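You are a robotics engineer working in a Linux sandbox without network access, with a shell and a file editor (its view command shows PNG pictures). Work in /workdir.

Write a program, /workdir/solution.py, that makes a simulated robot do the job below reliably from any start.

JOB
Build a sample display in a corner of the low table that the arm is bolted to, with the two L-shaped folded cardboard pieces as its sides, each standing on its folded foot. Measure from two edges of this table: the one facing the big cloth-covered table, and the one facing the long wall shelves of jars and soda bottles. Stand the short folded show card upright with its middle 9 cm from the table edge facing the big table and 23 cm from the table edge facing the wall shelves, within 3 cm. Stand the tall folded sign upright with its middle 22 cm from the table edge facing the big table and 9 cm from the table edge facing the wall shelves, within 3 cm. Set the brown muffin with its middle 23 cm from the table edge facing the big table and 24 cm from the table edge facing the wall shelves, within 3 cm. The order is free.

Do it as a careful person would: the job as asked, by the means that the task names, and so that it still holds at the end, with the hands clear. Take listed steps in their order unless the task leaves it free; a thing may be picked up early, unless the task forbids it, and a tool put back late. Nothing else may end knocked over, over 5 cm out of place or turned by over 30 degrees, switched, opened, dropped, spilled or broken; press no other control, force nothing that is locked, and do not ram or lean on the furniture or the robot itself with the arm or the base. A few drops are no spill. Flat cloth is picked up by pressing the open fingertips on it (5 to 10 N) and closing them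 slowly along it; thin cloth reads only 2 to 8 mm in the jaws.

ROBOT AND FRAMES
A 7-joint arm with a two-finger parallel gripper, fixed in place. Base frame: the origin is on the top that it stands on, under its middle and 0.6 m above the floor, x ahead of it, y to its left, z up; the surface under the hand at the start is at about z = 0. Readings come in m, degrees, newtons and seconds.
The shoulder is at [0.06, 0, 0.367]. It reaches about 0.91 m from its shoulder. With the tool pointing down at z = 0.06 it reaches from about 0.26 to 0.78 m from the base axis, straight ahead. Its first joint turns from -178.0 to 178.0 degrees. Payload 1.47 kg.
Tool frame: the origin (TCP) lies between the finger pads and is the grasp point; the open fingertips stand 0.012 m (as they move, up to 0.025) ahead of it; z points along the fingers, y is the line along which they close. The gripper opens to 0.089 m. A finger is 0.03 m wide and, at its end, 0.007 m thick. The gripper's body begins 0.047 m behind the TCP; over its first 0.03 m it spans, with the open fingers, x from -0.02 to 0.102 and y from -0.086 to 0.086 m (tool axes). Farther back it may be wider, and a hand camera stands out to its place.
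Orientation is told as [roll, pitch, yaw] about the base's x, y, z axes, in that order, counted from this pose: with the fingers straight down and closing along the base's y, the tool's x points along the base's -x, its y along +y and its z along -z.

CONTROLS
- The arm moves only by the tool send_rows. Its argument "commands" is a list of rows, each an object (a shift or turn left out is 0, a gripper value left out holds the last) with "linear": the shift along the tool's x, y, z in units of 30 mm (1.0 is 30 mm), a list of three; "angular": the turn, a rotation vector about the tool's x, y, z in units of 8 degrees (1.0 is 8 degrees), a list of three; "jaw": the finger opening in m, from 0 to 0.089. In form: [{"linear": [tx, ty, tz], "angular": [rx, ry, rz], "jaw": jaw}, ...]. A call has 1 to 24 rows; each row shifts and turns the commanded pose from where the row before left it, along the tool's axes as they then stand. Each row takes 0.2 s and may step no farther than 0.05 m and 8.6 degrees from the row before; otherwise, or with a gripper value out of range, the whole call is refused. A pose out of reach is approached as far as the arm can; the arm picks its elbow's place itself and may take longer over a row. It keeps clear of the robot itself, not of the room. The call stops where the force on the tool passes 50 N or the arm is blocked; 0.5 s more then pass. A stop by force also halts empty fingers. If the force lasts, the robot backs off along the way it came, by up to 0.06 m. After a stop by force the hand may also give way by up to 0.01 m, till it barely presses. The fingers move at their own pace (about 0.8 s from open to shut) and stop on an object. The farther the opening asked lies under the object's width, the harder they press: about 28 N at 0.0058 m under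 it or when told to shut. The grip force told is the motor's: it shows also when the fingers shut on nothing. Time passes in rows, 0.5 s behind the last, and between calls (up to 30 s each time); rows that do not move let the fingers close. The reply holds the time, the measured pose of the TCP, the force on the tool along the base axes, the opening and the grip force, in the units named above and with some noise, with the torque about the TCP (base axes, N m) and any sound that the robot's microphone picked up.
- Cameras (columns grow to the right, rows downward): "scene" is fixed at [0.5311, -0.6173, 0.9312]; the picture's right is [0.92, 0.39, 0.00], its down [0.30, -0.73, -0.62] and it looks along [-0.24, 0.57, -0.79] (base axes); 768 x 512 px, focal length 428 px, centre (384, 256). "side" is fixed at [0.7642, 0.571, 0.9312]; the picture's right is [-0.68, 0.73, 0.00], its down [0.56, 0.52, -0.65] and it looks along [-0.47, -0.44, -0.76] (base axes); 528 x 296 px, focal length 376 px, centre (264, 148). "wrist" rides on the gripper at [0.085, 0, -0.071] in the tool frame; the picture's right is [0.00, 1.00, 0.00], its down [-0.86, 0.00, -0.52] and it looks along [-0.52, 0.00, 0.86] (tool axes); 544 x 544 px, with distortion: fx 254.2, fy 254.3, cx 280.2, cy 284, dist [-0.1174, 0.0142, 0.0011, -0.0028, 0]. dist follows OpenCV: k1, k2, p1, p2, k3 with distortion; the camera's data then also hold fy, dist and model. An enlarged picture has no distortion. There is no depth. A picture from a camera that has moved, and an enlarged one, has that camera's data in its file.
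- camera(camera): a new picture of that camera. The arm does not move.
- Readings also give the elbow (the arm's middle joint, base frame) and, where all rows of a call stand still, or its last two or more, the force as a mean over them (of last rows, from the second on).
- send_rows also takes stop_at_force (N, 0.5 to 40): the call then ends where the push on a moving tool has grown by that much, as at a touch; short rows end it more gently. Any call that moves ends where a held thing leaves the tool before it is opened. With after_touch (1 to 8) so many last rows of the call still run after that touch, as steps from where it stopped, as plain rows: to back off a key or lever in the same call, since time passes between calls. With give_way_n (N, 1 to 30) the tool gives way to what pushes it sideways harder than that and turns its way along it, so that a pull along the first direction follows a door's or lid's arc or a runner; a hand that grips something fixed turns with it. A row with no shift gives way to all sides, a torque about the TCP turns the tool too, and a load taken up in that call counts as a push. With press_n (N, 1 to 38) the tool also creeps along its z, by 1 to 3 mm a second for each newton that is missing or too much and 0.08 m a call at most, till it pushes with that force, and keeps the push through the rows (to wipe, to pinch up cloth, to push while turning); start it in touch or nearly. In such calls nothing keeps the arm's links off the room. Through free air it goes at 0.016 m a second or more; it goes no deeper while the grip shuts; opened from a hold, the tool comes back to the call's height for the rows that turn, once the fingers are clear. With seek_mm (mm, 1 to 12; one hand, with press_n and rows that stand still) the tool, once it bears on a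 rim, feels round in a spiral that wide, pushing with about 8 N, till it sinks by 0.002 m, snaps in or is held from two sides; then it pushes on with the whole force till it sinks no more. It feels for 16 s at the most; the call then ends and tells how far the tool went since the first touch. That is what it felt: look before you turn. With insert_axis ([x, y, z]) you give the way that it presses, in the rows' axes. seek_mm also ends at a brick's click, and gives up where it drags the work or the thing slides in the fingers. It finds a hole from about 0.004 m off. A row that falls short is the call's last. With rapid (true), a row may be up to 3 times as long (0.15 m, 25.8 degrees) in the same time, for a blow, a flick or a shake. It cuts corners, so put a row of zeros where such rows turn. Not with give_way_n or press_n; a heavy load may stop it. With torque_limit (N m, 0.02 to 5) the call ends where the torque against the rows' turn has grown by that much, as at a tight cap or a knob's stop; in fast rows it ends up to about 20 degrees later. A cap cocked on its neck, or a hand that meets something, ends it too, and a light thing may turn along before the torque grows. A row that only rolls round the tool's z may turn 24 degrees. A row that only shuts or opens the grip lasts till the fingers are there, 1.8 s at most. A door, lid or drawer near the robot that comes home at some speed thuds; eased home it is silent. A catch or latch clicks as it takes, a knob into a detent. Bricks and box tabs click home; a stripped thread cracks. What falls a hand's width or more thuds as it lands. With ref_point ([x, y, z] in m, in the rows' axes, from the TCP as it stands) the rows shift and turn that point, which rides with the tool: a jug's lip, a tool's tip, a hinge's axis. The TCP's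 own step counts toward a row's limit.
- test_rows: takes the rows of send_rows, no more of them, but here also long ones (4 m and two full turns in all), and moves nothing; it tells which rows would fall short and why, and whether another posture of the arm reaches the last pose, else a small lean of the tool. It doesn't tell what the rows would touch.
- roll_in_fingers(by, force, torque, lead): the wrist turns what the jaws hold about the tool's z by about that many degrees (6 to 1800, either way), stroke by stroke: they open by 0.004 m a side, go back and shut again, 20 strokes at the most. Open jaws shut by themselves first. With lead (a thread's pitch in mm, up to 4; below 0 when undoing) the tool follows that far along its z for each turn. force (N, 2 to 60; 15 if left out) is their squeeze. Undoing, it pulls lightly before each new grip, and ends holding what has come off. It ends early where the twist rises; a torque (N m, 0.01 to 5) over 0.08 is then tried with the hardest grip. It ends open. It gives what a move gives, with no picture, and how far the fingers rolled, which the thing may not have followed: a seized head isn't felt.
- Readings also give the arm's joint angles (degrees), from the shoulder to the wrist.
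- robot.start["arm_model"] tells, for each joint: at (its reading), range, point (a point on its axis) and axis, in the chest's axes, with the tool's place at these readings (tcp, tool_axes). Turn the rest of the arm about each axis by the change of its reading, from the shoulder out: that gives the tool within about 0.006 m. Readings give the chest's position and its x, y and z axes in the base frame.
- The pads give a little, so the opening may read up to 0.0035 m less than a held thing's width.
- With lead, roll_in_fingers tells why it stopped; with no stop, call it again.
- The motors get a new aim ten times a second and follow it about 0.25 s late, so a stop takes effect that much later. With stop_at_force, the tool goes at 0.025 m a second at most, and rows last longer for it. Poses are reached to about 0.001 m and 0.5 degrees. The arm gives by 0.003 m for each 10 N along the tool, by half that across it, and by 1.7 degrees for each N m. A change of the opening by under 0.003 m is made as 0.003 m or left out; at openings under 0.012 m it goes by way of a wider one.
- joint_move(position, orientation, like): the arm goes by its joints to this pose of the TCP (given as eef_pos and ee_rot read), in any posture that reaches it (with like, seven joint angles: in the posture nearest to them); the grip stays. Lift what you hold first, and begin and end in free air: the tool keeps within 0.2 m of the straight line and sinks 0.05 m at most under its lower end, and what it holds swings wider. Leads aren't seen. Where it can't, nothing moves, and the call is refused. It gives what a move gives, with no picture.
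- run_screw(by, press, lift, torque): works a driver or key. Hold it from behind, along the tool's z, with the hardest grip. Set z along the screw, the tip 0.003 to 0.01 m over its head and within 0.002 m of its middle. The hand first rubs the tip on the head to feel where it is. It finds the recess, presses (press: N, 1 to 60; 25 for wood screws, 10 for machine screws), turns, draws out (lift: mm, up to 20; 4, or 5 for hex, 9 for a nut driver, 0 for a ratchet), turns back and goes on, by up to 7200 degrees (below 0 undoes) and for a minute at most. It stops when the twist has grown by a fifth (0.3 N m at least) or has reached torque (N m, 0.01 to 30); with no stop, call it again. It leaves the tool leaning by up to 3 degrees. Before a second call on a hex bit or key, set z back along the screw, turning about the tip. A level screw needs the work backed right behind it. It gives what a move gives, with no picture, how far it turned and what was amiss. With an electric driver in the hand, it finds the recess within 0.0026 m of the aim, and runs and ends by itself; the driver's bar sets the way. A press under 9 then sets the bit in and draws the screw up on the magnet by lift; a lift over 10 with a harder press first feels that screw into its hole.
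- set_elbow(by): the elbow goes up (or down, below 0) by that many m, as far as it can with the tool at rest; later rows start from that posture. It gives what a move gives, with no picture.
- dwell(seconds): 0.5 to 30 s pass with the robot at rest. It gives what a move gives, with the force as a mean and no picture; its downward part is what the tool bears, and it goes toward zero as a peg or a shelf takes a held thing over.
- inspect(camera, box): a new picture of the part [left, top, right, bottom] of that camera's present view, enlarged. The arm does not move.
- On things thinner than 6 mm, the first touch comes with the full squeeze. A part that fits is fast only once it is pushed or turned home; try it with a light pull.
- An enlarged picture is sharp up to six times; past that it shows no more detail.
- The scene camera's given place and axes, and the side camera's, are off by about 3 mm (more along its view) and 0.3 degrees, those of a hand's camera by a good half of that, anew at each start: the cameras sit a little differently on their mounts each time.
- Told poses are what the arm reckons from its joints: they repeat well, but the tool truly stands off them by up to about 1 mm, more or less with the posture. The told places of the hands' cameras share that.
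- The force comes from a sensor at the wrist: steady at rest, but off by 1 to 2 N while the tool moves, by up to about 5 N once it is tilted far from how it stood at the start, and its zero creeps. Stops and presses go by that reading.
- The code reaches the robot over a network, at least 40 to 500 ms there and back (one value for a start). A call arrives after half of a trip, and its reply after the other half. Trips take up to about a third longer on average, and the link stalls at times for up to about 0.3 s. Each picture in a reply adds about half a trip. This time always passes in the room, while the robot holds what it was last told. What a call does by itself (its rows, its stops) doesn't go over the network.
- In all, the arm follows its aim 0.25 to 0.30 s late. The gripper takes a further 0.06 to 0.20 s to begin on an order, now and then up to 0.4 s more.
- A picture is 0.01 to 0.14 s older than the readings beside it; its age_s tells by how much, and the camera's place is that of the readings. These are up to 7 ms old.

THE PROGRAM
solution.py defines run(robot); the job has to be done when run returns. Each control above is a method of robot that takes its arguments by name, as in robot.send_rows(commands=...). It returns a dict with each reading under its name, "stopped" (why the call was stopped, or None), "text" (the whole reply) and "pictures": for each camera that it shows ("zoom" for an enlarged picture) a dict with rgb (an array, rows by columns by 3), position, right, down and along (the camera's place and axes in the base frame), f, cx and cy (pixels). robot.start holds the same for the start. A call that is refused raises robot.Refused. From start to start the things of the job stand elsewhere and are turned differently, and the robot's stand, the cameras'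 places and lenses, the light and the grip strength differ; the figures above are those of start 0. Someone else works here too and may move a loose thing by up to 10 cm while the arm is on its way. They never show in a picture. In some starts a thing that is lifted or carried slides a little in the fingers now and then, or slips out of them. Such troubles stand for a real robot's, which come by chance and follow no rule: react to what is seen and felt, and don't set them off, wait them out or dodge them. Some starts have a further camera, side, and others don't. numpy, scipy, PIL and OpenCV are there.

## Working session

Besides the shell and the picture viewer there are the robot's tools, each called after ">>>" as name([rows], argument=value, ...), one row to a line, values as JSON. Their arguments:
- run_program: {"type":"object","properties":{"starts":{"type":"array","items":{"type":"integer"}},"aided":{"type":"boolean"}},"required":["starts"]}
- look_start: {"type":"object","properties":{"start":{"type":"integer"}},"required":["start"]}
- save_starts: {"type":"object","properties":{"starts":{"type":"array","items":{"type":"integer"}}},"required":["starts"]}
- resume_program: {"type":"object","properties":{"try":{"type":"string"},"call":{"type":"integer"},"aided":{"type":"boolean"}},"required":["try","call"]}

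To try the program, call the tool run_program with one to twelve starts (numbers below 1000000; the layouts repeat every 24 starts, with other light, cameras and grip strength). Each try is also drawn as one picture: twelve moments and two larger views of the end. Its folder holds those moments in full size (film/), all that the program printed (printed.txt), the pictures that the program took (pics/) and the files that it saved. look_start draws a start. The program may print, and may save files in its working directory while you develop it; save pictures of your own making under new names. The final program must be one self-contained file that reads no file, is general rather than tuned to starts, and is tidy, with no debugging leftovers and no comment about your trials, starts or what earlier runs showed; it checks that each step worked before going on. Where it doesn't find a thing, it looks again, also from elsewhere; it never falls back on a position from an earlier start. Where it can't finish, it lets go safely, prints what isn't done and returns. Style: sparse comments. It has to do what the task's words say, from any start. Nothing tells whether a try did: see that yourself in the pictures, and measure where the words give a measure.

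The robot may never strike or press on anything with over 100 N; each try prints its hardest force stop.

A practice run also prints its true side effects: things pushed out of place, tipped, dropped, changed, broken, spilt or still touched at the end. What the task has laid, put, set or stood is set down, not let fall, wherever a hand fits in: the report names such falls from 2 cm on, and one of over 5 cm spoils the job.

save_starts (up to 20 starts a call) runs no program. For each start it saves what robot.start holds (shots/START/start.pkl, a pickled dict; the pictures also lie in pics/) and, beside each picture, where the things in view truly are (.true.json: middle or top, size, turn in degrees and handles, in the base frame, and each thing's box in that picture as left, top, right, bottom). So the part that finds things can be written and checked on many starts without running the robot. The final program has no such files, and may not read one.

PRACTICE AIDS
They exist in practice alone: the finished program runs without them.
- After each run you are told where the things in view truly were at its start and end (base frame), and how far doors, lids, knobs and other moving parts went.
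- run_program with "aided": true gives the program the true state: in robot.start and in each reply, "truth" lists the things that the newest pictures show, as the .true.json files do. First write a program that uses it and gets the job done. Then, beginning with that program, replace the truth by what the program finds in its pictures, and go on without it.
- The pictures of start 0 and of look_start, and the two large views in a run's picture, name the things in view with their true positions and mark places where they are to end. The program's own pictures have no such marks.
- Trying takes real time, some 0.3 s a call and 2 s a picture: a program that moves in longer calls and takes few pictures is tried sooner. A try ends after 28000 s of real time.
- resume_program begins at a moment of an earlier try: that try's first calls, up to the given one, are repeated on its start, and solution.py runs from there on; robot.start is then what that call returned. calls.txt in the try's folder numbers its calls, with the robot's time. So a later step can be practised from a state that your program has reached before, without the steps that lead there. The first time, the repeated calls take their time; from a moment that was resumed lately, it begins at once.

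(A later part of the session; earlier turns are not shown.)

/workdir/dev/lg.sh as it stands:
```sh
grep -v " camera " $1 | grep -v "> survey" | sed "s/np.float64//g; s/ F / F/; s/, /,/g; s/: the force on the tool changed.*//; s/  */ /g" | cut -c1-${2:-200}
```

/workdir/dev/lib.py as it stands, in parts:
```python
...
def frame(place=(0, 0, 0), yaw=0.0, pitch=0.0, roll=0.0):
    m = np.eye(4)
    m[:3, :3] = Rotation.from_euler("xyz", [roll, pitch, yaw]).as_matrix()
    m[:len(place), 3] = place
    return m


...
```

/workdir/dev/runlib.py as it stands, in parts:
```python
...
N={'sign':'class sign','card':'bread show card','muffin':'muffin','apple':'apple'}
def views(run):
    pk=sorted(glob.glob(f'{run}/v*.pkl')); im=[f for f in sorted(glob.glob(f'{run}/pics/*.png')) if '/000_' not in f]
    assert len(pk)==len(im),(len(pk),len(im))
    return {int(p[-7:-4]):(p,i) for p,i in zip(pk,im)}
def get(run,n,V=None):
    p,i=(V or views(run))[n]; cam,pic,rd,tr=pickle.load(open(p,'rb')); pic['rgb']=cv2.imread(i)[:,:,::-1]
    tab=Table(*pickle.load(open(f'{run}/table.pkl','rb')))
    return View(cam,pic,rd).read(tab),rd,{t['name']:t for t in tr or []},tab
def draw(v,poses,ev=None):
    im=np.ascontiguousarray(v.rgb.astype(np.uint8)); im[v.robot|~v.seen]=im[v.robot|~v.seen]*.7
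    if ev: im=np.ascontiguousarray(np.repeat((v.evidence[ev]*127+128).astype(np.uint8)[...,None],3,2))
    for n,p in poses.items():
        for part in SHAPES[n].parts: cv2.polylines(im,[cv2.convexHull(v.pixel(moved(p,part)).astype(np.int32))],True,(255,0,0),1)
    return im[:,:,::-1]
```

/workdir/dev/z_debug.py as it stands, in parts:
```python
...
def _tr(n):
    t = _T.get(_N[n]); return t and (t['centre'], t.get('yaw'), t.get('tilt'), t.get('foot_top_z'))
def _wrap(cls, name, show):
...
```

>>> run_program(starts=[17,14,21,10,0,1], aided=true)

```text
start 17: the program ran to its end; ended at 205 s after 128 calls; force stops 0; side effects: none; picture: runs/007_start17/film.png
truly, at the start (base frame, m): bread show card middle [0.109, -0.21, 0.099], turned -104.0 degrees; low side table top [0.26, -0.22, 0.0], turned 180.0 degrees; class sign middle [0.431, -0.147, 0.153], turned 180.0 degrees; muffin middle [0.176, -0.059, 0.025], turned 106.0 degrees; napkin dispenser middle [0.896, 0.1, 0.244], turned 175.0 degrees
truly, at the end (base frame, m): bread show card middle [0.539, -0.353, 0.099], turned -90.0 degrees; low side table top [0.26, -0.22, 0.0], turned 180.0 degrees; class sign middle [0.408, -0.493, 0.153], turned 180.0 degrees; muffin middle [0.398, -0.341, 0.024]
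the robot refused joint_move (it found no way there; nothing moved)
Done: the tall sign stands 22.1 cm from the big table's side and 9.1 cm from the shelves' side.
Done: the short show card stands 8.9 cm from the big table's side and 22.9 cm from the shelves' side.
Done: the muffin stands 23.1 cm from the big table's side and 24.2 cm from the shelves' side.

start 14: the program ran to its end; ended at 175 s after 124 calls; force stops 0; side effects: none; picture: runs/007_start14/film.png
truly, at the start (base frame, m): bread show card middle [0.28, -0.111, 0.099], turned -33.0 degrees; low side table top [0.304, -0.007, 0.0], turned -135.0 degrees; class sign middle [0.464, 0.178, 0.153], turned -135.0 degrees; muffin middle [0.158, 0.232, 0.025], turned 58.0 degrees; apple middle [0.224, -0.295, 0.033], turned -135.0 degrees
truly, at the end (base frame, m): bread show card middle [0.595, 0.097, 0.099], turned -45.0 degrees; low side table top [0.304, -0.007, 0.0], turned -135.0 degrees; class sign middle [0.599, -0.094, 0.153], turned -135.0 degrees; muffin middle [0.492, 0.003, 0.024]
Done: the tall sign stands 22.4 cm from the big table's side and 8.9 cm from the shelves' side.
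Done: the short show card stands 9.0 cm from the big table's side and 22.7 cm from the shelves' side.
Done: the muffin stands 23.1 cm from the big table's side and 23.3 cm from the shelves' side.

start 21: the program ran to its end; ended at 203 s after 128 calls; force stops 0; side effects: none; picture: runs/007_start21/film.png
truly, at the start (base frame, m): bread show card middle [0.452, -0.03, 0.099], turned 72.0 degrees; low side table top [0.22, 0.01, 0.0], turned -90.0 degrees; class sign middle [0.224, 0.189, 0.153], turned -90.0 degrees; muffin middle [0.129, -0.172, 0.025], turned -14.0 degrees
truly, at the end (base frame, m): bread show card middle [0.353, 0.292, 0.099], turned 0.0 degrees; low side table top [0.22, 0.01, 0.0], turned -90.0 degrees; class sign middle [0.494, 0.159, 0.153], turned -90.0 degrees; muffin middle [0.346, 0.154, 0.024]
Done: the tall sign stands 22.3 cm from the big table's side and 8.8 cm from the shelves' side.
Done: the short show card stands 8.8 cm from the big table's side and 23.0 cm from the shelves' side.
Done: the muffin stands 22.7 cm from the big table's side and 23.6 cm from the shelves' side.

start 10: the program ran to its end; ended at 221 s after 145 calls; force stops 0; side effects: none; picture: runs/007_start10/film.png
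truly, at the start (base frame, m): bread show card middle [0.5, 0.058, 0.099], turned -48.0 degrees; low side table top [0.22, 0.21, 0.0], turned -90.0 degrees; class sign middle [0.183, 0.162, 0.153], turned -90.0 degrees; muffin middle [0.293, 0.225, 0.025], turned -152.0 degrees
truly, at the end (base frame, m): bread show card middle [0.348, 0.492, 0.099], turned 0.0 degrees; low side table top [0.22, 0.21, 0.0], turned -90.0 degrees; class sign middle [0.492, 0.357, 0.153], turned -90.0 degrees; muffin middle [0.338, 0.348, 0.024]
the muffin is no longer where it was; looking again
Done: the tall sign stands 22.3 cm from the big table's side and 8.7 cm from the shelves' side.
Done: the short show card stands 8.6 cm from the big table's side and 23.2 cm from the shelves' side.
Done: the muffin stands 23.1 cm from the big table's side and 24.3 cm from the shelves' side.

start 0: the program ran to its end; ended at 302 s after 207 calls; force stops 0; side effects: none; picture: runs/007_start0/film.png
truly, at the start (base frame, m): bread show card middle [0.272, -0.261, 0.099], turned 78.0 degrees; low side table top [0.304, -0.007, 0.0], turned -135.0 degrees; class sign middle [0.299, 0.437, 0.153], turned -135.0 degrees; muffin middle [0.502, -0.231, 0.025], turned 177.0 degrees; recipe sheet middle [0.724, 0.465, 0.37], its own corners [[0.741, 0.64, 0.355], [0.553, 0.435, 0.343], [0.708, 0.29, 0.382], [0.897, 0.495, 0.392]], 100% lying open; blue lunch box lid middle [0.731, 0.468, 0.355], turned -133.0 degrees; lunch box middle [0.733, 0.462, 0.317], turned -133.0 degrees; pink lunch box lid middle [0.735, 0.465, 0.29], turned -136.0 degrees; lunch box middle [0.735, 0.462, 0.269], turned -136.0 degrees; purple lunch box lid middle [0.737, 0.465, 0.241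], turned -134.0 degrees; lunch box middle [0.736, 0.462, 0.221], turned -134.0 degrees; green lunch box lid middle [0.738, 0.465, 0.193], turned -137.0 degrees; dip tub lid middle [0.792, 0.466, 0.335], turned -132.0 degrees; dip tub lid middle [0.792, 0.466, 0.326], turned -132.0 degrees; lunch box middle [0.738, 0.462, 0.173], turned -137.0 degrees; dip tub middle [0.792, 0.466, 0.312], turned -132.0 degrees
truly, at the end (base frame, m): bread show card middle [0.598, 0.095, 0.099], turned -45.0 degrees; low side table top [0.304, -0.007, 0.0], turned -135.0 degrees; class sign middle [0.599, -0.094, 0.153], turned -135.0 degrees; muffin middle [0.484, 0.006, 0.024]
truly, parts that move: napkin dispenser front turns from 0 (shut) to 85 (open) degrees: -0 at the start, -0 to -0 on the way, -0 at the end
the card slid in the fingers; looking again
the sign is no longer where it was; looking again
Done: the tall sign stands 22.2 cm from the big table's side and 9.0 cm from the shelves' side.
Done: the short show card stands 8.7 cm from the big table's side and 22.4 cm from the shelves' side.
Done: the muffin stands 23.1 cm from the big table's side and 24.3 cm from the shelves' side.

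start 1: the program ran to its end; ended at 239 s after 177 calls; force stops 0; side effects: none; picture: runs/007_start1/film.png
truly, at the start (base frame, m): bread show card middle [0.419, -0.324, 0.099], turned -1.0 degrees; low side table top [0.304, -0.007, 0.0], turned -135.0 degrees; class sign middle [0.268, 0.292, 0.153], turned -135.0 degrees; muffin middle [0.211, 0.076, 0.025], turned 21.0 degrees
truly, at the end (base frame, m): bread show card middle [0.596, 0.095, 0.099], turned -44.0 degrees; low side table top [0.304, -0.007, 0.0], turned -135.0 degrees; class sign middle [0.603, -0.095, 0.153], turned -135.0 degrees; muffin middle [0.487, 0.005, 0.024]
the muffin is no longer where it was; looking again
the card slid in the fingers; looking again
Done: the tall sign stands 22.2 cm from the big table's side and 8.9 cm from the shelves' side.
Done: the short show card stands 9.1 cm from the big table's side and 22.8 cm from the shelves' side.
Done: the muffin stands 23.3 cm from the big table's side and 24.1 cm from the shelves' side.
```

```bash
cd /workdir; for s in 0 1; do echo == $s; sh dev/lg.sh runs/007_start$s/log.txt 190 | grep -E "seen_slide|TROUBLE|next_move|dwell|send_ [0-9]+ 2.5"; done
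```

```text
== 0
 > next_move ('muffin',(0.0),'tilt',0,[[0.5,-0.23,2.62],[0.49,0.01,3.05]])
 > seen_slide (([0.0,0.003],[0.5049,-0.2342,0.0151]),([0.501,-0.232,0.036],None,None,None))
 > seen_slide (([0.001,0.001],[0.4934,-0.113,0.014]),([0.491,-0.112,0.036],None,None,None))
 > seen_slide (([0.0005,0.002],[0.4885,0.0056,0.0152]),([0.485,0.006,0.037],None,None,None))
34 dwell 0 t 48.2 [0.485,0.005,0.042] [0.0,0.0,174.7] F[0.3,-0.2,-0.5] w 0.0493 g 2.3 q [-4,28,4,136,-7,15,11] 
35 send_ 10 2.5 t 50.9 [0.486,0.006,0.03] [0.0,0.1,174.7] F[0.1,0.0,1.6] w 0.0495 g 2.6 q [-4,31,3,136,-7,14,11] 
 > next_move ('sign',(2.1),'tilt',0,[[0.3,0.44,-2.35],[0.31,0.39,-2.35],[0.64,0.07,-2.35],[0.64,-0.02,-2.35],[0.6,-0.09,-2.36]])
 > seen_slide (([-0.0172,0.015],[0.3056,0.4351,0.0325]),([0.301,0.435,0.169],-135.0,0,[0.015,0.322]))
 > seen_slide (([-0.0172,0.015],[0.3851,0.3232,0.032]),([0.382,0.324,0.168],-135.0,1,[0.014,0.323]))
 > seen_slide (([-0.0142,0.015],[0.4829,0.2258,0.0293]),([0.48,0.226,0.168],-135.0,1,[0.014,0.323]))
 > seen_slide (([-0.0142,0.015],[0.5809,0.1273,0.0296]),([0.578,0.127,0.169],-135.0,1,[0.014,0.323]))
 > seen_slide (([0.0022,0.035],[0.6441,0.0294,0.0141]),([0.641,0.029,0.153],-135.0,0,[0.0,0.307]))
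 > seen_slide (([0.009,0.04],[0.6037,-0.0893,0.0077]),([0.601,-0.091,0.154],-134.0,0,[0.0,0.307]))
73 dwell 0 t 110.1 [0.612,-0.104,0.296] [-10.0,-1.4,-134.3] F[0.3,0.7,2.3] w 0.0032 g 24.7 q [0,28,-16,84,11,78,-64] 
74 send_ 15 2.5 t 111.5 [0.612,-0.105,0.296] [-10.2,-1.3,-134.2] F[0.3,0.6,0.9] w 0.0032 g 24.9 q [-1,28,-16,84,11,79,-64] stopped in row 4
75 dwell 0 t 112.9 [0.613,-0.105,0.296] [-10.0,-1.5,-134.2] F[0.4,0.7,0.3] w 0.0032 g 25.5 q [0,28,-16,84,11,79,-64] 
76 send_ 16 2.5 t 114.3 [0.612,-0.105,0.296] [-10.0,-1.6,-134.5] F[-0.1,0.3,0.2] w 0.0027 g 24.8 q [0,28,-16,84,11,79,-63] stopped in row 4
77 dwell 0 t 115.7 [0.613,-0.106,0.296] [-10.0,-1.9,-134.6] F[0.4,0.5,0.1] w 0.0027 g 25.7 q [0,28,-16,84,11,79,-63] 
78 send_ 16 2.5 t 117.1 [0.613,-0.106,0.296] [-10.0,-1.9,-134.5] F[0.0,0.0,0.6] w 0.0027 g 25.0 q [0,28,-16,84,11,79,-63] stopped in row 3
79 dwell 0 t 118.5 [0.612,-0.106,0.297] [-9.8,-2.2,-134.6] F[0.7,0.4,0.4] w 0.0027 g 25.7 q [0,28,-16,84,10,79,-63] 
80 send_ 16 2.5 t 119.9 [0.612,-0.106,0.297] [-9.9,-2.2,-134.6] F[0.2,-0.2,0.4] w 0.0027 g 25.3 q [0,28,-16,84,10,79,-63] stopped in row 4
81 dwell 0 t 121.3 [0.613,-0.106,0.297] [-10.1,-2.3,-134.6] F[0.7,0.3,0.0] w 0.0027 g 25.1 q [0,28,-16,83,10,79,-63] 
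 > next_move ('card',(1.4),'tilt',0,[[0.27,-0.26,1.38],[0.34,0.03,4.0],[0.44,0.13,4.0],[0.46,0.15,4.26],[0.54,0.15,5.05],[0.59,0.1,5.5]])
 > seen_slide (([-0.0097,0.01],[0.2666,-0.265,0.0254]),([0.269,-0.261,0.115],78.0,0,[0.016,0.214]))
 > seen_slide (([-0.0007,0.29],[0.3316,-0.1737,0.0222]),([0.327,-0.166,0.102],138.0,3,[0.0,0.203]))
112 dwell 0 t 167.7 [0.337,-0.175,0.194] [-10.6,-16.4,138.9] F[-4.5,6.0,27.9] w 0.0027 g 24.9 q [-48,-2,9,142,14,57,-6] 
113 send_ 19 2.5 t 169.0 [0.336,-0.174,0.193] [-10.4,-16.5,138.7] F[0.1,-0.6,-0.7] w 0.0027 g 24.3 q [-48,-2,9,142,14,57,-5] stopped in row 3
114 dwell 0 t 170.4 [0.336,-0.173,0.193] [-10.4,-16.5,138.7] F[0.3,-0.8,-0.7] w 0.0027 g 24.9 q [-48,-2,9,143,14,57,-5] 
115 send_ 18 2.5 t 171.7 [0.336,-0.173,0.193] [-10.4,-16.4,138.7] F[-0.1,-0.6,0.5] w 0.0027 g 25.3 q [-48,-2,9,143,14,56,-5] stopped in row 3
116 dwell 0 t 173.2 [0.336,-0.173,0.193] [-10.4,-16.4,138.7] F[0.0,-0.8,0.3] w 0.0027 g 25.6 q [-48,-2,9,143,14,56,-5] 
117 send_ 18 2.5 t 174.4 [0.336,-0.174,0.193] [-10.5,-16.4,138.7] F[0.2,-0.5,0.6] w 0.0027 g 25.7 q [-48,-2,9,143,14,56,-6] stopped in row 3
118 dwell 0 t 175.8 [0.336,-0.174,0.193] [-10.5,-16.4,138.7] F[0.3,-0.5,0.5] w 0.0027 g 24.6 q [-48,-2,9,143,14,56,-6] 
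119 send_ 18 2.5 t 177.1 [0.336,-0.174,0.193] [-10.4,-16.4,138.7] F[0.0,-0.6,0.5] w 0.0027 g 24.5 q [-48,-2,9,143,14,56,-6] stopped in row 3
120 dwell 0 t 178.5 [0.336,-0.174,0.193] [-10.4,-16.4,138.7] F[0.1,-0.7,0.5] w 0.0027 g 25.7 q [-48,-2,9,143,14,56,-6] 
 > next_move ('card',(0.9),'tilt',0,[[0.33,-0.18,2.4],[0.35,0.04,3.97],[0.43,0.12,3.97],[0.45,0.14,4.24],[0.56,0.14,5.02],[0.59,0.1,5.5]])
 > seen_slide (([-0.0105,0.025],[0.3339,-0.1782,0.0263]),([0.331,-0.174,0.115],139.0,0,[0.015,0.214]))
 > seen_slide (([0.0023,0.075],[0.3499,-0.0418,0.0134]),([0.345,-0.042,0.1],-167.0,0,[0.0,0.199]))
151 dwell 0 t 222.1 [0.349,-0.041,0.188] [-10.0,-3.9,-166.4] F[-3.3,0.5,11.6] w 0.0027 g 25.5 q [-24,-15,12,156,14,47,-36] 
152 send_ 16 2.5 t 223.4 [0.35,-0.041,0.189] [-9.9,-4.0,-166.5] F[-0.4,-0.1,1.3] w 0.0027 g 24.9 q [-24,-15,12,156,14,47,-36] stopped in row 3
153 dwell 0 t 224.8 [0.349,-0.04,0.188] [-9.8,-3.9,-166.5] F[0.3,-0.7,0.5] w 0.0027 g 25.5 q [-24,-15,12,156,14,47,-36] 
154 send_ 16 2.5 t 226.2 [0.349,-0.041,0.188] [-9.9,-3.7,-166.5] F[-0.3,-0.6,0.9] w 0.0027 g 24.7 q [-24,-15,12,156,14,47,-36] stopped in row 4
155 dwell 0 t 227.6 [0.349,-0.04,0.188] [-9.8,-4.0,-166.5] F[0.6,-0.6,0.4] w 0.0027 g 25.2 q [-24,-15,12,156,14,47,-36] 
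156 send_ 16 2.5 t 228.8 [0.349,-0.04,0.188] [-9.8,-4.0,-166.5] F[0.4,-0.6,0.6] w 0.0027 g 25.3 q [-24,-15,12,156,14,47,-36] stopped in row 3
157 dwell 0 t 230.2 [0.349,-0.04,0.188] [-9.9,-4.1,-166.5] F[0.4,-0.5,0.4] w 0.0027 g 25.5 q [-24,-15,12,156,14,47,-36] 
158 send_ 16 2.5 t 231.5 [0.349,-0.04,0.188] [-9.9,-4.1,-166.5] F[0.2,-0.5,0.6] w 0.0027 g 24.9 q [-24,-15,12,156,14,47,-36] stopped in row 3
159 dwell 0 t 232.9 [0.349,-0.04,0.188] [-9.9,-4.1,-166.5] F[0.3,-0.4,0.4] w 0.0027 g 25.1 q [-24,-15,12,156,14,47,-36] 
 > next_move ('card',(0.8),'tilt',0,[[0.35,-0.05,-2.92],[0.33,0.03,-2.4],[0.43,0.12,-2.14],[0.44,0.14,-1.87],[0.56,0.14,-1.09],[0.59,0.1,-0.79]])
 > seen_slide (([-0.0105,0.01],[0.3506,-0.0451,0.0264]),([0.345,-0.045,0.115],-165.0,0,[0.016,0.214]))
 > seen_slide (([-0.0105,0.005],[0.38,0.0699,0.0257]),([0.376,0.068,0.114],-129.0,0,[0.014,0.213]))
 > seen_slide (([-0.0112,0.005],[0.4844,0.1389,0.027]),([0.483,0.135,0.115],-93.0,0,[0.015,0.214]))
 > seen_slide (([-0.0105,0.01],[0.5951,0.0984,0.0263]),([0.598,0.095,0.115],-45.0,0,[0.015,0.214]))
194 dwell 0 t 283.5 [0.591,0.095,0.184] [-10.1,-0.6,-45.1] F[0.2,0.0,-0.7] w 0.0027 g 24.8 q [-2,30,17,101,-16,60,-112] 
195 send_ 13 2.5 t 286.0 [0.592,0.095,0.172] [-10.1,-0.5,-45.1] F[0.0,0.2,0.6] w 0.0027 g 25.1 q [-2,31,17,101,-17,59,-112] stopped in row 9
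196 dwell 0 t 287.4 [0.592,0.095,0.172] [-10.1,-0.4,-45.1] F[-0.2,0.0,0.5] w 0.0027 g 25.0 q [-2,31,17,101,-17,59,-112] 
== 1
 > next_move ('muffin',(3.5),'tilt',-24,[[0.21,0.07,3.14],[0.49,0.01,2.71]])
 TROUBLE in sight the muffin is no longer where it was
 > next_move ('muffin',(3.5),'tilt',-24,[[0.23,0.01,3.67],[0.49,0.01,3.58]])
 > seen_slide (([0.003,0.002],[0.2287,0.0114,0.0119]),([0.229,0.011,0.037],None,None,None))
 > seen_slide (([0.0035,0.001],[0.361,0.007,0.0123]),([0.362,0.007,0.038],None,None,None))
 > seen_slide (([0.0045,0.001],[0.4861,0.005,0.011]),([0.488,0.005,0.037],None,None,None))
55 dwell 0 t 70.5 [0.487,0.005,0.047] [-0.1,-24.0,-154.9] F[-0.2,0.0,-0.6] w 0.0497 g 2.1 q [-11,39,16,113,-23,54,-4] 
56 send_ 10 2.5 t 73.1 [0.487,0.005,0.034] [-0.1,-24.0,-154.9] F[-0.4,0.0,1.5] w 0.05 g 2.2 q [-10,41,15,113,-23,53,-4] 
 > next_move ('sign',(0.4),'tilt',0,[[0.27,0.29,-2.37],[0.55,0.15,-2.37],[0.63,0.07,-2.37],[0.63,-0.02,-2.37],[0.6,-0.09,-2.36]])
 > seen_slide (([-0.0075,0.01],[0.2718,0.2893,0.023]),([0.27,0.29,0.169],-133.0,0,[0.015,0.322]))
 > seen_slide (([-0.0105,0.01],[0.4104,0.2177,0.0254]),([0.41,0.219,0.168],-134.0,1,[0.014,0.322]))
 > seen_slide (([-0.0082,0.01],[0.5423,0.1515,0.0233]),([0.542,0.152,0.168],-134.0,1,[0.014,0.323]))
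 > seen_slide (([-0.009,0.01],[0.636,0.0442,0.0238]),([0.636,0.046,0.169],-135.0,1,[0.015,0.323]))
 > seen_slide (([-0.0112,0.01],[0.6028,-0.096,0.0261]),([0.602,-0.095,0.169],-135.0,1,[0.014,0.323]))
92 dwell 0 t 126.3 [0.613,-0.104,0.29] [-9.9,-0.8,-135.1] F[0.0,0.2,-0.6] w 0.0027 g 25.3 q [4,28,-21,86,14,77,-65] 
93 send_ 13 2.5 t 128.8 [0.612,-0.105,0.28] [-9.8,-0.7,-135.2] F[0.2,-0.1,0.7] w 0.0027 g 24.8 q [5,29,-23,87,15,76,-66] stopped in row 10
94 dwell 0 t 130.2 [0.613,-0.104,0.28] [-9.9,-0.9,-135.1] F[-0.2,-0.4,0.9] w 0.0027 g 25.1 q [5,29,-23,86,15,76,-66] 
 > next_move ('card',(0.9),'tilt',0,[[0.42,-0.32,0.0],[0.35,0.03,0.0],[0.36,0.07,0.0],[0.4,0.12,0.0],[0.49,0.12,0.0],[0.59,0.1,-0.79]])
 > seen_slide (([0.0098,0.0],[0.4177,-0.3262,0.0056]),([0.419,-0.327,0.101],-2.0,0,[0.002,0.201]))
 > seen_slide (([0.0098,0.0],[0.3904,-0.1879,0.0101]),([0.391,-0.189,0.106],-2.0,0,[0.006,0.205]))
 > seen_slide (([0.012,0.0],[0.3635,-0.0512,0.0075]),([0.364,-0.052,0.103],-1.0,0,[0.003,0.202]))
 > seen_slide (([0.0195,-0.005],[0.3687,0.0801,0.003]),([0.37,0.079,0.099],-1.0,0,[0.0,0.198]))
 > seen_slide (([0.0202,-0.005],[0.4846,0.1146,0.0069]),([0.486,0.114,0.104],0.0,0,[0.004,0.204]))
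131 dwell 0 t 181.0 [0.484,0.114,0.195] [9.9,0.5,179.8] F[-0.2,0.2,-0.6] w 0.0027 g 25.1 q [-2,8,21,131,-18,46,32] 
132 send_ 19 2.5 t 182.3 [0.484,0.114,0.194] [9.9,0.5,179.8] F[0.1,0.4,0.5] w 0.0027 g 24.8 q [-2,8,21,131,-18,46,32] stopped in row 4
133 dwell 0 t 183.6 [0.484,0.114,0.194] [10.0,0.5,179.8] F[0.0,0.3,0.4] w 0.0027 g 25.3 q [-2,8,21,131,-18,46,32] 
 > next_move ('card',(0.4),'tilt',0,[[0.49,0.11,-0.02],[0.59,0.1,-0.79]])
 > seen_slide (([-0.0045,0.005],[0.4855,0.1129,0.0206]),([0.486,0.112,0.115],-1.0,0,[0.016,0.214]))
 > seen_slide (([0.0172,-0.06],[0.5832,0.1045,-0.0005]),([0.586,0.102,0.1],-45.0,0,[0.001,0.199]))
164 dwell 0 t 223.7 [0.593,0.096,0.195] [10.1,3.2,135.6] F[-0.4,0.3,-1.0] w 0.0027 g 25.1 q [12,27,2,102,-10,58,64] 
165 send_ 19 2.5 t 225.4 [0.593,0.096,0.19] [10.1,3.2,135.6] F[-0.3,0.3,0.4] w 0.0027 g 24.8 q [12,28,2,102,-10,58,64] stopped in row 6
166 dwell 0 t 226.8 [0.593,0.096,0.19] [10.1,3.1,135.6] F[-0.3,0.3,0.2] w 0.0027 g 25.3 q [12,28,2,102,-10,58,64] 
```

View /workdir/runs/007_start0/film.png

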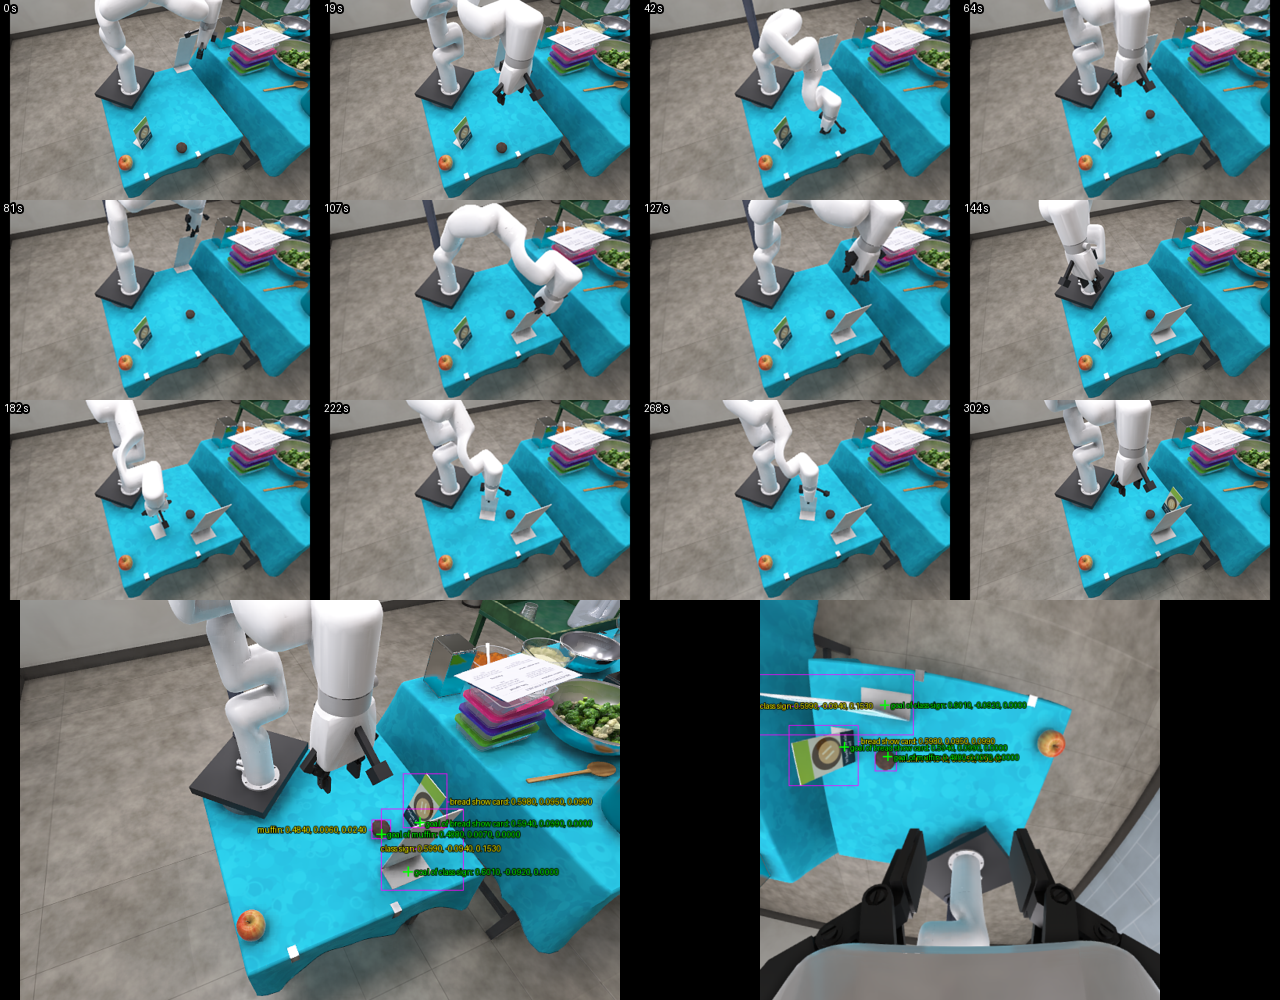

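```bash
cd /workdir && cat dev/runlib.py; sh dev/lg.sh runs/007_start0/log.txt 170 | sed -n '/^10[4-9] /,/^113 /p'; grep -n " camera " runs/007_start0/log.txt | sed -n 30,62p | tr '\n' ';'; ls runs/007_start0/pics | head -8; ls runs/007_start0/pics | wc -l
```

```text
from lib import *; import pickle,glob,re
N={'sign':'class sign','card':'bread show card','muffin':'muffin','apple':'apple'}
def views(run):
    pk=sorted(glob.glob(f'{run}/v*.pkl')); im=[f for f in sorted(glob.glob(f'{run}/pics/*.png')) if '/000_' not in f]
    assert len(pk)==len(im),(len(pk),len(im))
    return {int(p[-7:-4]):(p,i) for p,i in zip(pk,im)}
def get(run,n,V=None):
    p,i=(V or views(run))[n]; cam,pic,rd,tr=pickle.load(open(p,'rb')); pic['rgb']=cv2.imread(i)[:,:,::-1]
    tab=Table(*pickle.load(open(f'{run}/table.pkl','rb')))
    return View(cam,pic,rd).read(tab),rd,{t['name']:t for t in tr or []},tab
def draw(v,poses,ev=None):
    im=np.ascontiguousarray(v.rgb.astype(np.uint8)); im[v.robot|~v.seen]=im[v.robot|~v.seen]*.7
    if ev: im=np.ascontiguousarray(np.repeat((v.evidence[ev]*127+128).astype(np.uint8)[...,None],3,2))
    for n,p in poses.items():
        for part in SHAPES[n].parts: cv2.polylines(im,[cv2.convexHull(v.pixel(moved(p,part)).astype(np.int32))],True,(255,0,0),1)
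    return im[:,:,::-1]
105 send_ 1 0.016 t 155.8 [0.273,-0.264,0.172] [-10.0,0.0,77.9] F[-0.2,-0.1,0.2] w 0.016 g 0.0 q [-62,-11,11,161,21,24,32] 
106 send_ 1 0.0 t 157.2 [0.273,-0.264,0.172] [-10.0,0.1,77.9] F[0.0,-0.1,0.2] w 0.0027 g 25.2 q [-62,-11,11,161,21,24,32] 
107 send_ 4 t 158.6 [0.272,-0.265,0.187] [-10.0,0.0,77.9] F[-0.3,-0.1,-0.6] w 0.0027 g 25.0 q [-63,-14,11,160,20,28,32] 
 > seen_slide (([-0.0097,0.01],[0.2666,-0.265,0.0254]),([0.269,-0.261,0.115],78.0,0,[0.016,0.214]))
109 send_ 15 t 162.7 [0.3,-0.14,0.187] [-10.2,-0.8,138.8] F[0.0,-0.3,0.3] w 0.0027 g 25.1 q [-44,-24,10,166,22,40,-12] 
 > seen_slide (([-0.0007,0.29],[0.3316,-0.1737,0.0222]),([0.327,-0.166,0.102],138.0,3,[0.0,0.203]))
111 send_ 13 t 166.3 [0.337,-0.174,0.194] [-10.5,-16.6,138.8] F[-5.1,5.9,28.7] w 0.0032 g 25.4 q [-48,-2,9,142,14,57,-5] 
112 dwell 0 t 167.7 [0.337,-0.175,0.194] [-10.6,-16.4,138.9] F[-4.5,6.0,27.9] w 0.0027 g 24.9 q [-48,-2,9,142,14,57,-6] 
113 send_ 19 2.5 t 169.0 [0.336,-0.174,0.193] [-10.4,-16.5,138.7] F[0.1,-0.6,-0.7] w 0.0027 g 24.3 q [-48,-2,9,142,14,57,-5] stopped in row 3
109:88 camera wrist;111:90 camera wrist;112:91 camera scene;113:92 camera side;119:96 camera wrist;120:97 camera scene;122:99 camera wrist;124:101 camera wrist;128:104 camera wrist;133:108 camera wrist;136:110 camera wrist;156:125 camera wrist;158:127 camera wrist;160:129 camera wrist;161:130 camera scene;162:131 camera side;168:135 camera wrist;169:136 camera scene;171:138 camera wrist;173:140 camera wrist;177:143 camera wrist;182:147 camera wrist;185:149 camera wrist;205:164 camera wrist;207:166 camera wrist;209:168 camera wrist;210:169 camera scene;211:170 camera side;217:174 camera wrist;218:175 camera scene;220:177 camera wrist;222:179 camera wrist;226:182 camera wrist;000_scene.json
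000_scene.png
000_side.json
000_side.png
000_wrist.json
000_wrist.png
004_wrist.json
004_wrist.png
148
```

```bash
cd /workdir/dev && cat > t_v.py <<'EOF'
import sys
from runlib import *
run=sys.argv[1]; V=views(run); ims=[]
for n in map(int,sys.argv[2:]):
    v,rd,tr,tab=get(run,n,V)
    poses={k:frame((*tr[x]['centre'][:2],tr[x].get('foot_top_z',[0])[0]),np.radians(tr[x].get('yaw') or 0)) for k,x in N.items() if x in tr}
    im=draw(v,poses); im=cv2.resize(im,(600,int(600*im.shape[0]/im.shape[1]))); im=cv2.copyMakeBorder(im,0,600-im.shape[0],0,0,0)
    cv2.putText(im,str(n),(10,30),0,1,(0,255,255),2); ims.append(im)
while len(ims)%3: ims.append(ims[0]*0)
cv2.imwrite('/tmp/v.png',np.vstack([np.hstack(ims[i:i+3]) for i in range(0,len(ims),3)]))
EOF
python3 t_v.py ../runs/007_start0 104 108 110 143 147 149
```

```text
(no output)
```

View /tmp/v.png

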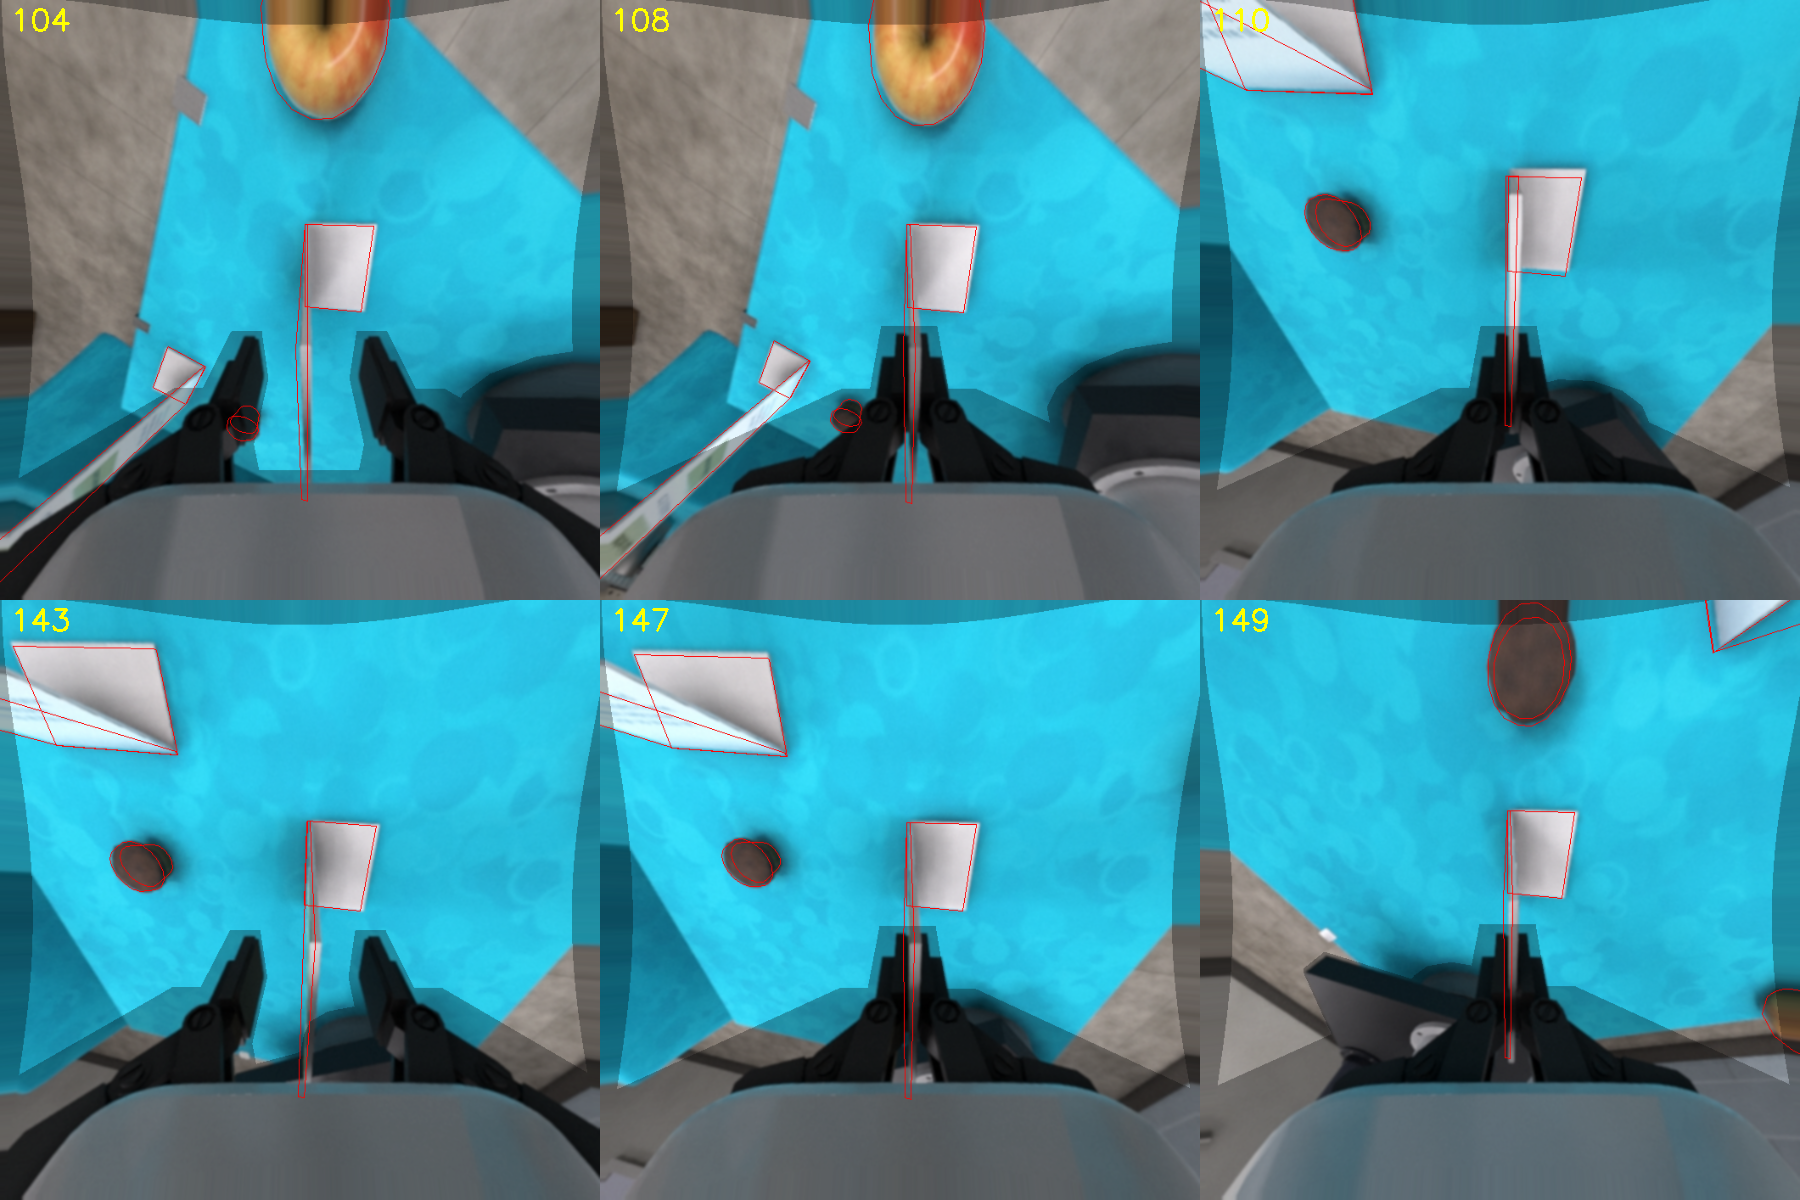

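```bash
cd /workdir && grep -rh -m3 -i "mean" runs/007_start1/calls.txt | head -3; head -c 900 runs/007_start1/calls.txt; grep -rl "mean force" runs/*/*.txt | head; grep -rh -m2 "mean force" runs/00[1-5]*/*.txt | head -4 | cut -c1-400
```

```text
1 2.1 s send_rows
2 3.7 s send_rows
3 7.2 s joint_move
4 7.2 s camera
5 8.7 s joint_move
6 8.7 s camera
7 11.0 s joint_move
8 11.1 s camera
9 11.2 s camera
10 11.3 s camera
11 18.8 s joint_move
12 18.8 s test_rows
13 19.8 s send_rows
14 19.9 s camera
15 20.0 s camera
16 22.1 s send_rows
17 22.2 s camera
18 25.6 s send_rows
19 25.6 s camera
20 26.6 s send_rows
21 28.6 s send_rows
22 31.6 s send_rows
23 32.8 s joint_move
24 32.9 s camera
25 34.3 s joint_move
26 34.4 s camera
27 35.8 s joint_move
28 35.9 s camera
29 36.0 s camera
30 36.1 s camera
31 41.5 s joint_move
32 41.5 s test_rows
33 42.4 s send_rows
34 42.4 s camera
35 42.6 s camera
36 44.7 s send_rows
37 44.7 s camera
38 48.1 s send_rows
39 48.1 s camera
40 49.6 s send_rows
41 53.7 s send_rows
42 53.7 s camera
43 55.1 s send_rows
44 56.5 s send_rows
45 57.7 s send_rows
46 58.7 s send_rows
47 59.7 s send_rows
48 61.1 s send_rows
49 6runs/004_start0/printed.txt
mean force: [0.17, -0.06, 0.51]
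```

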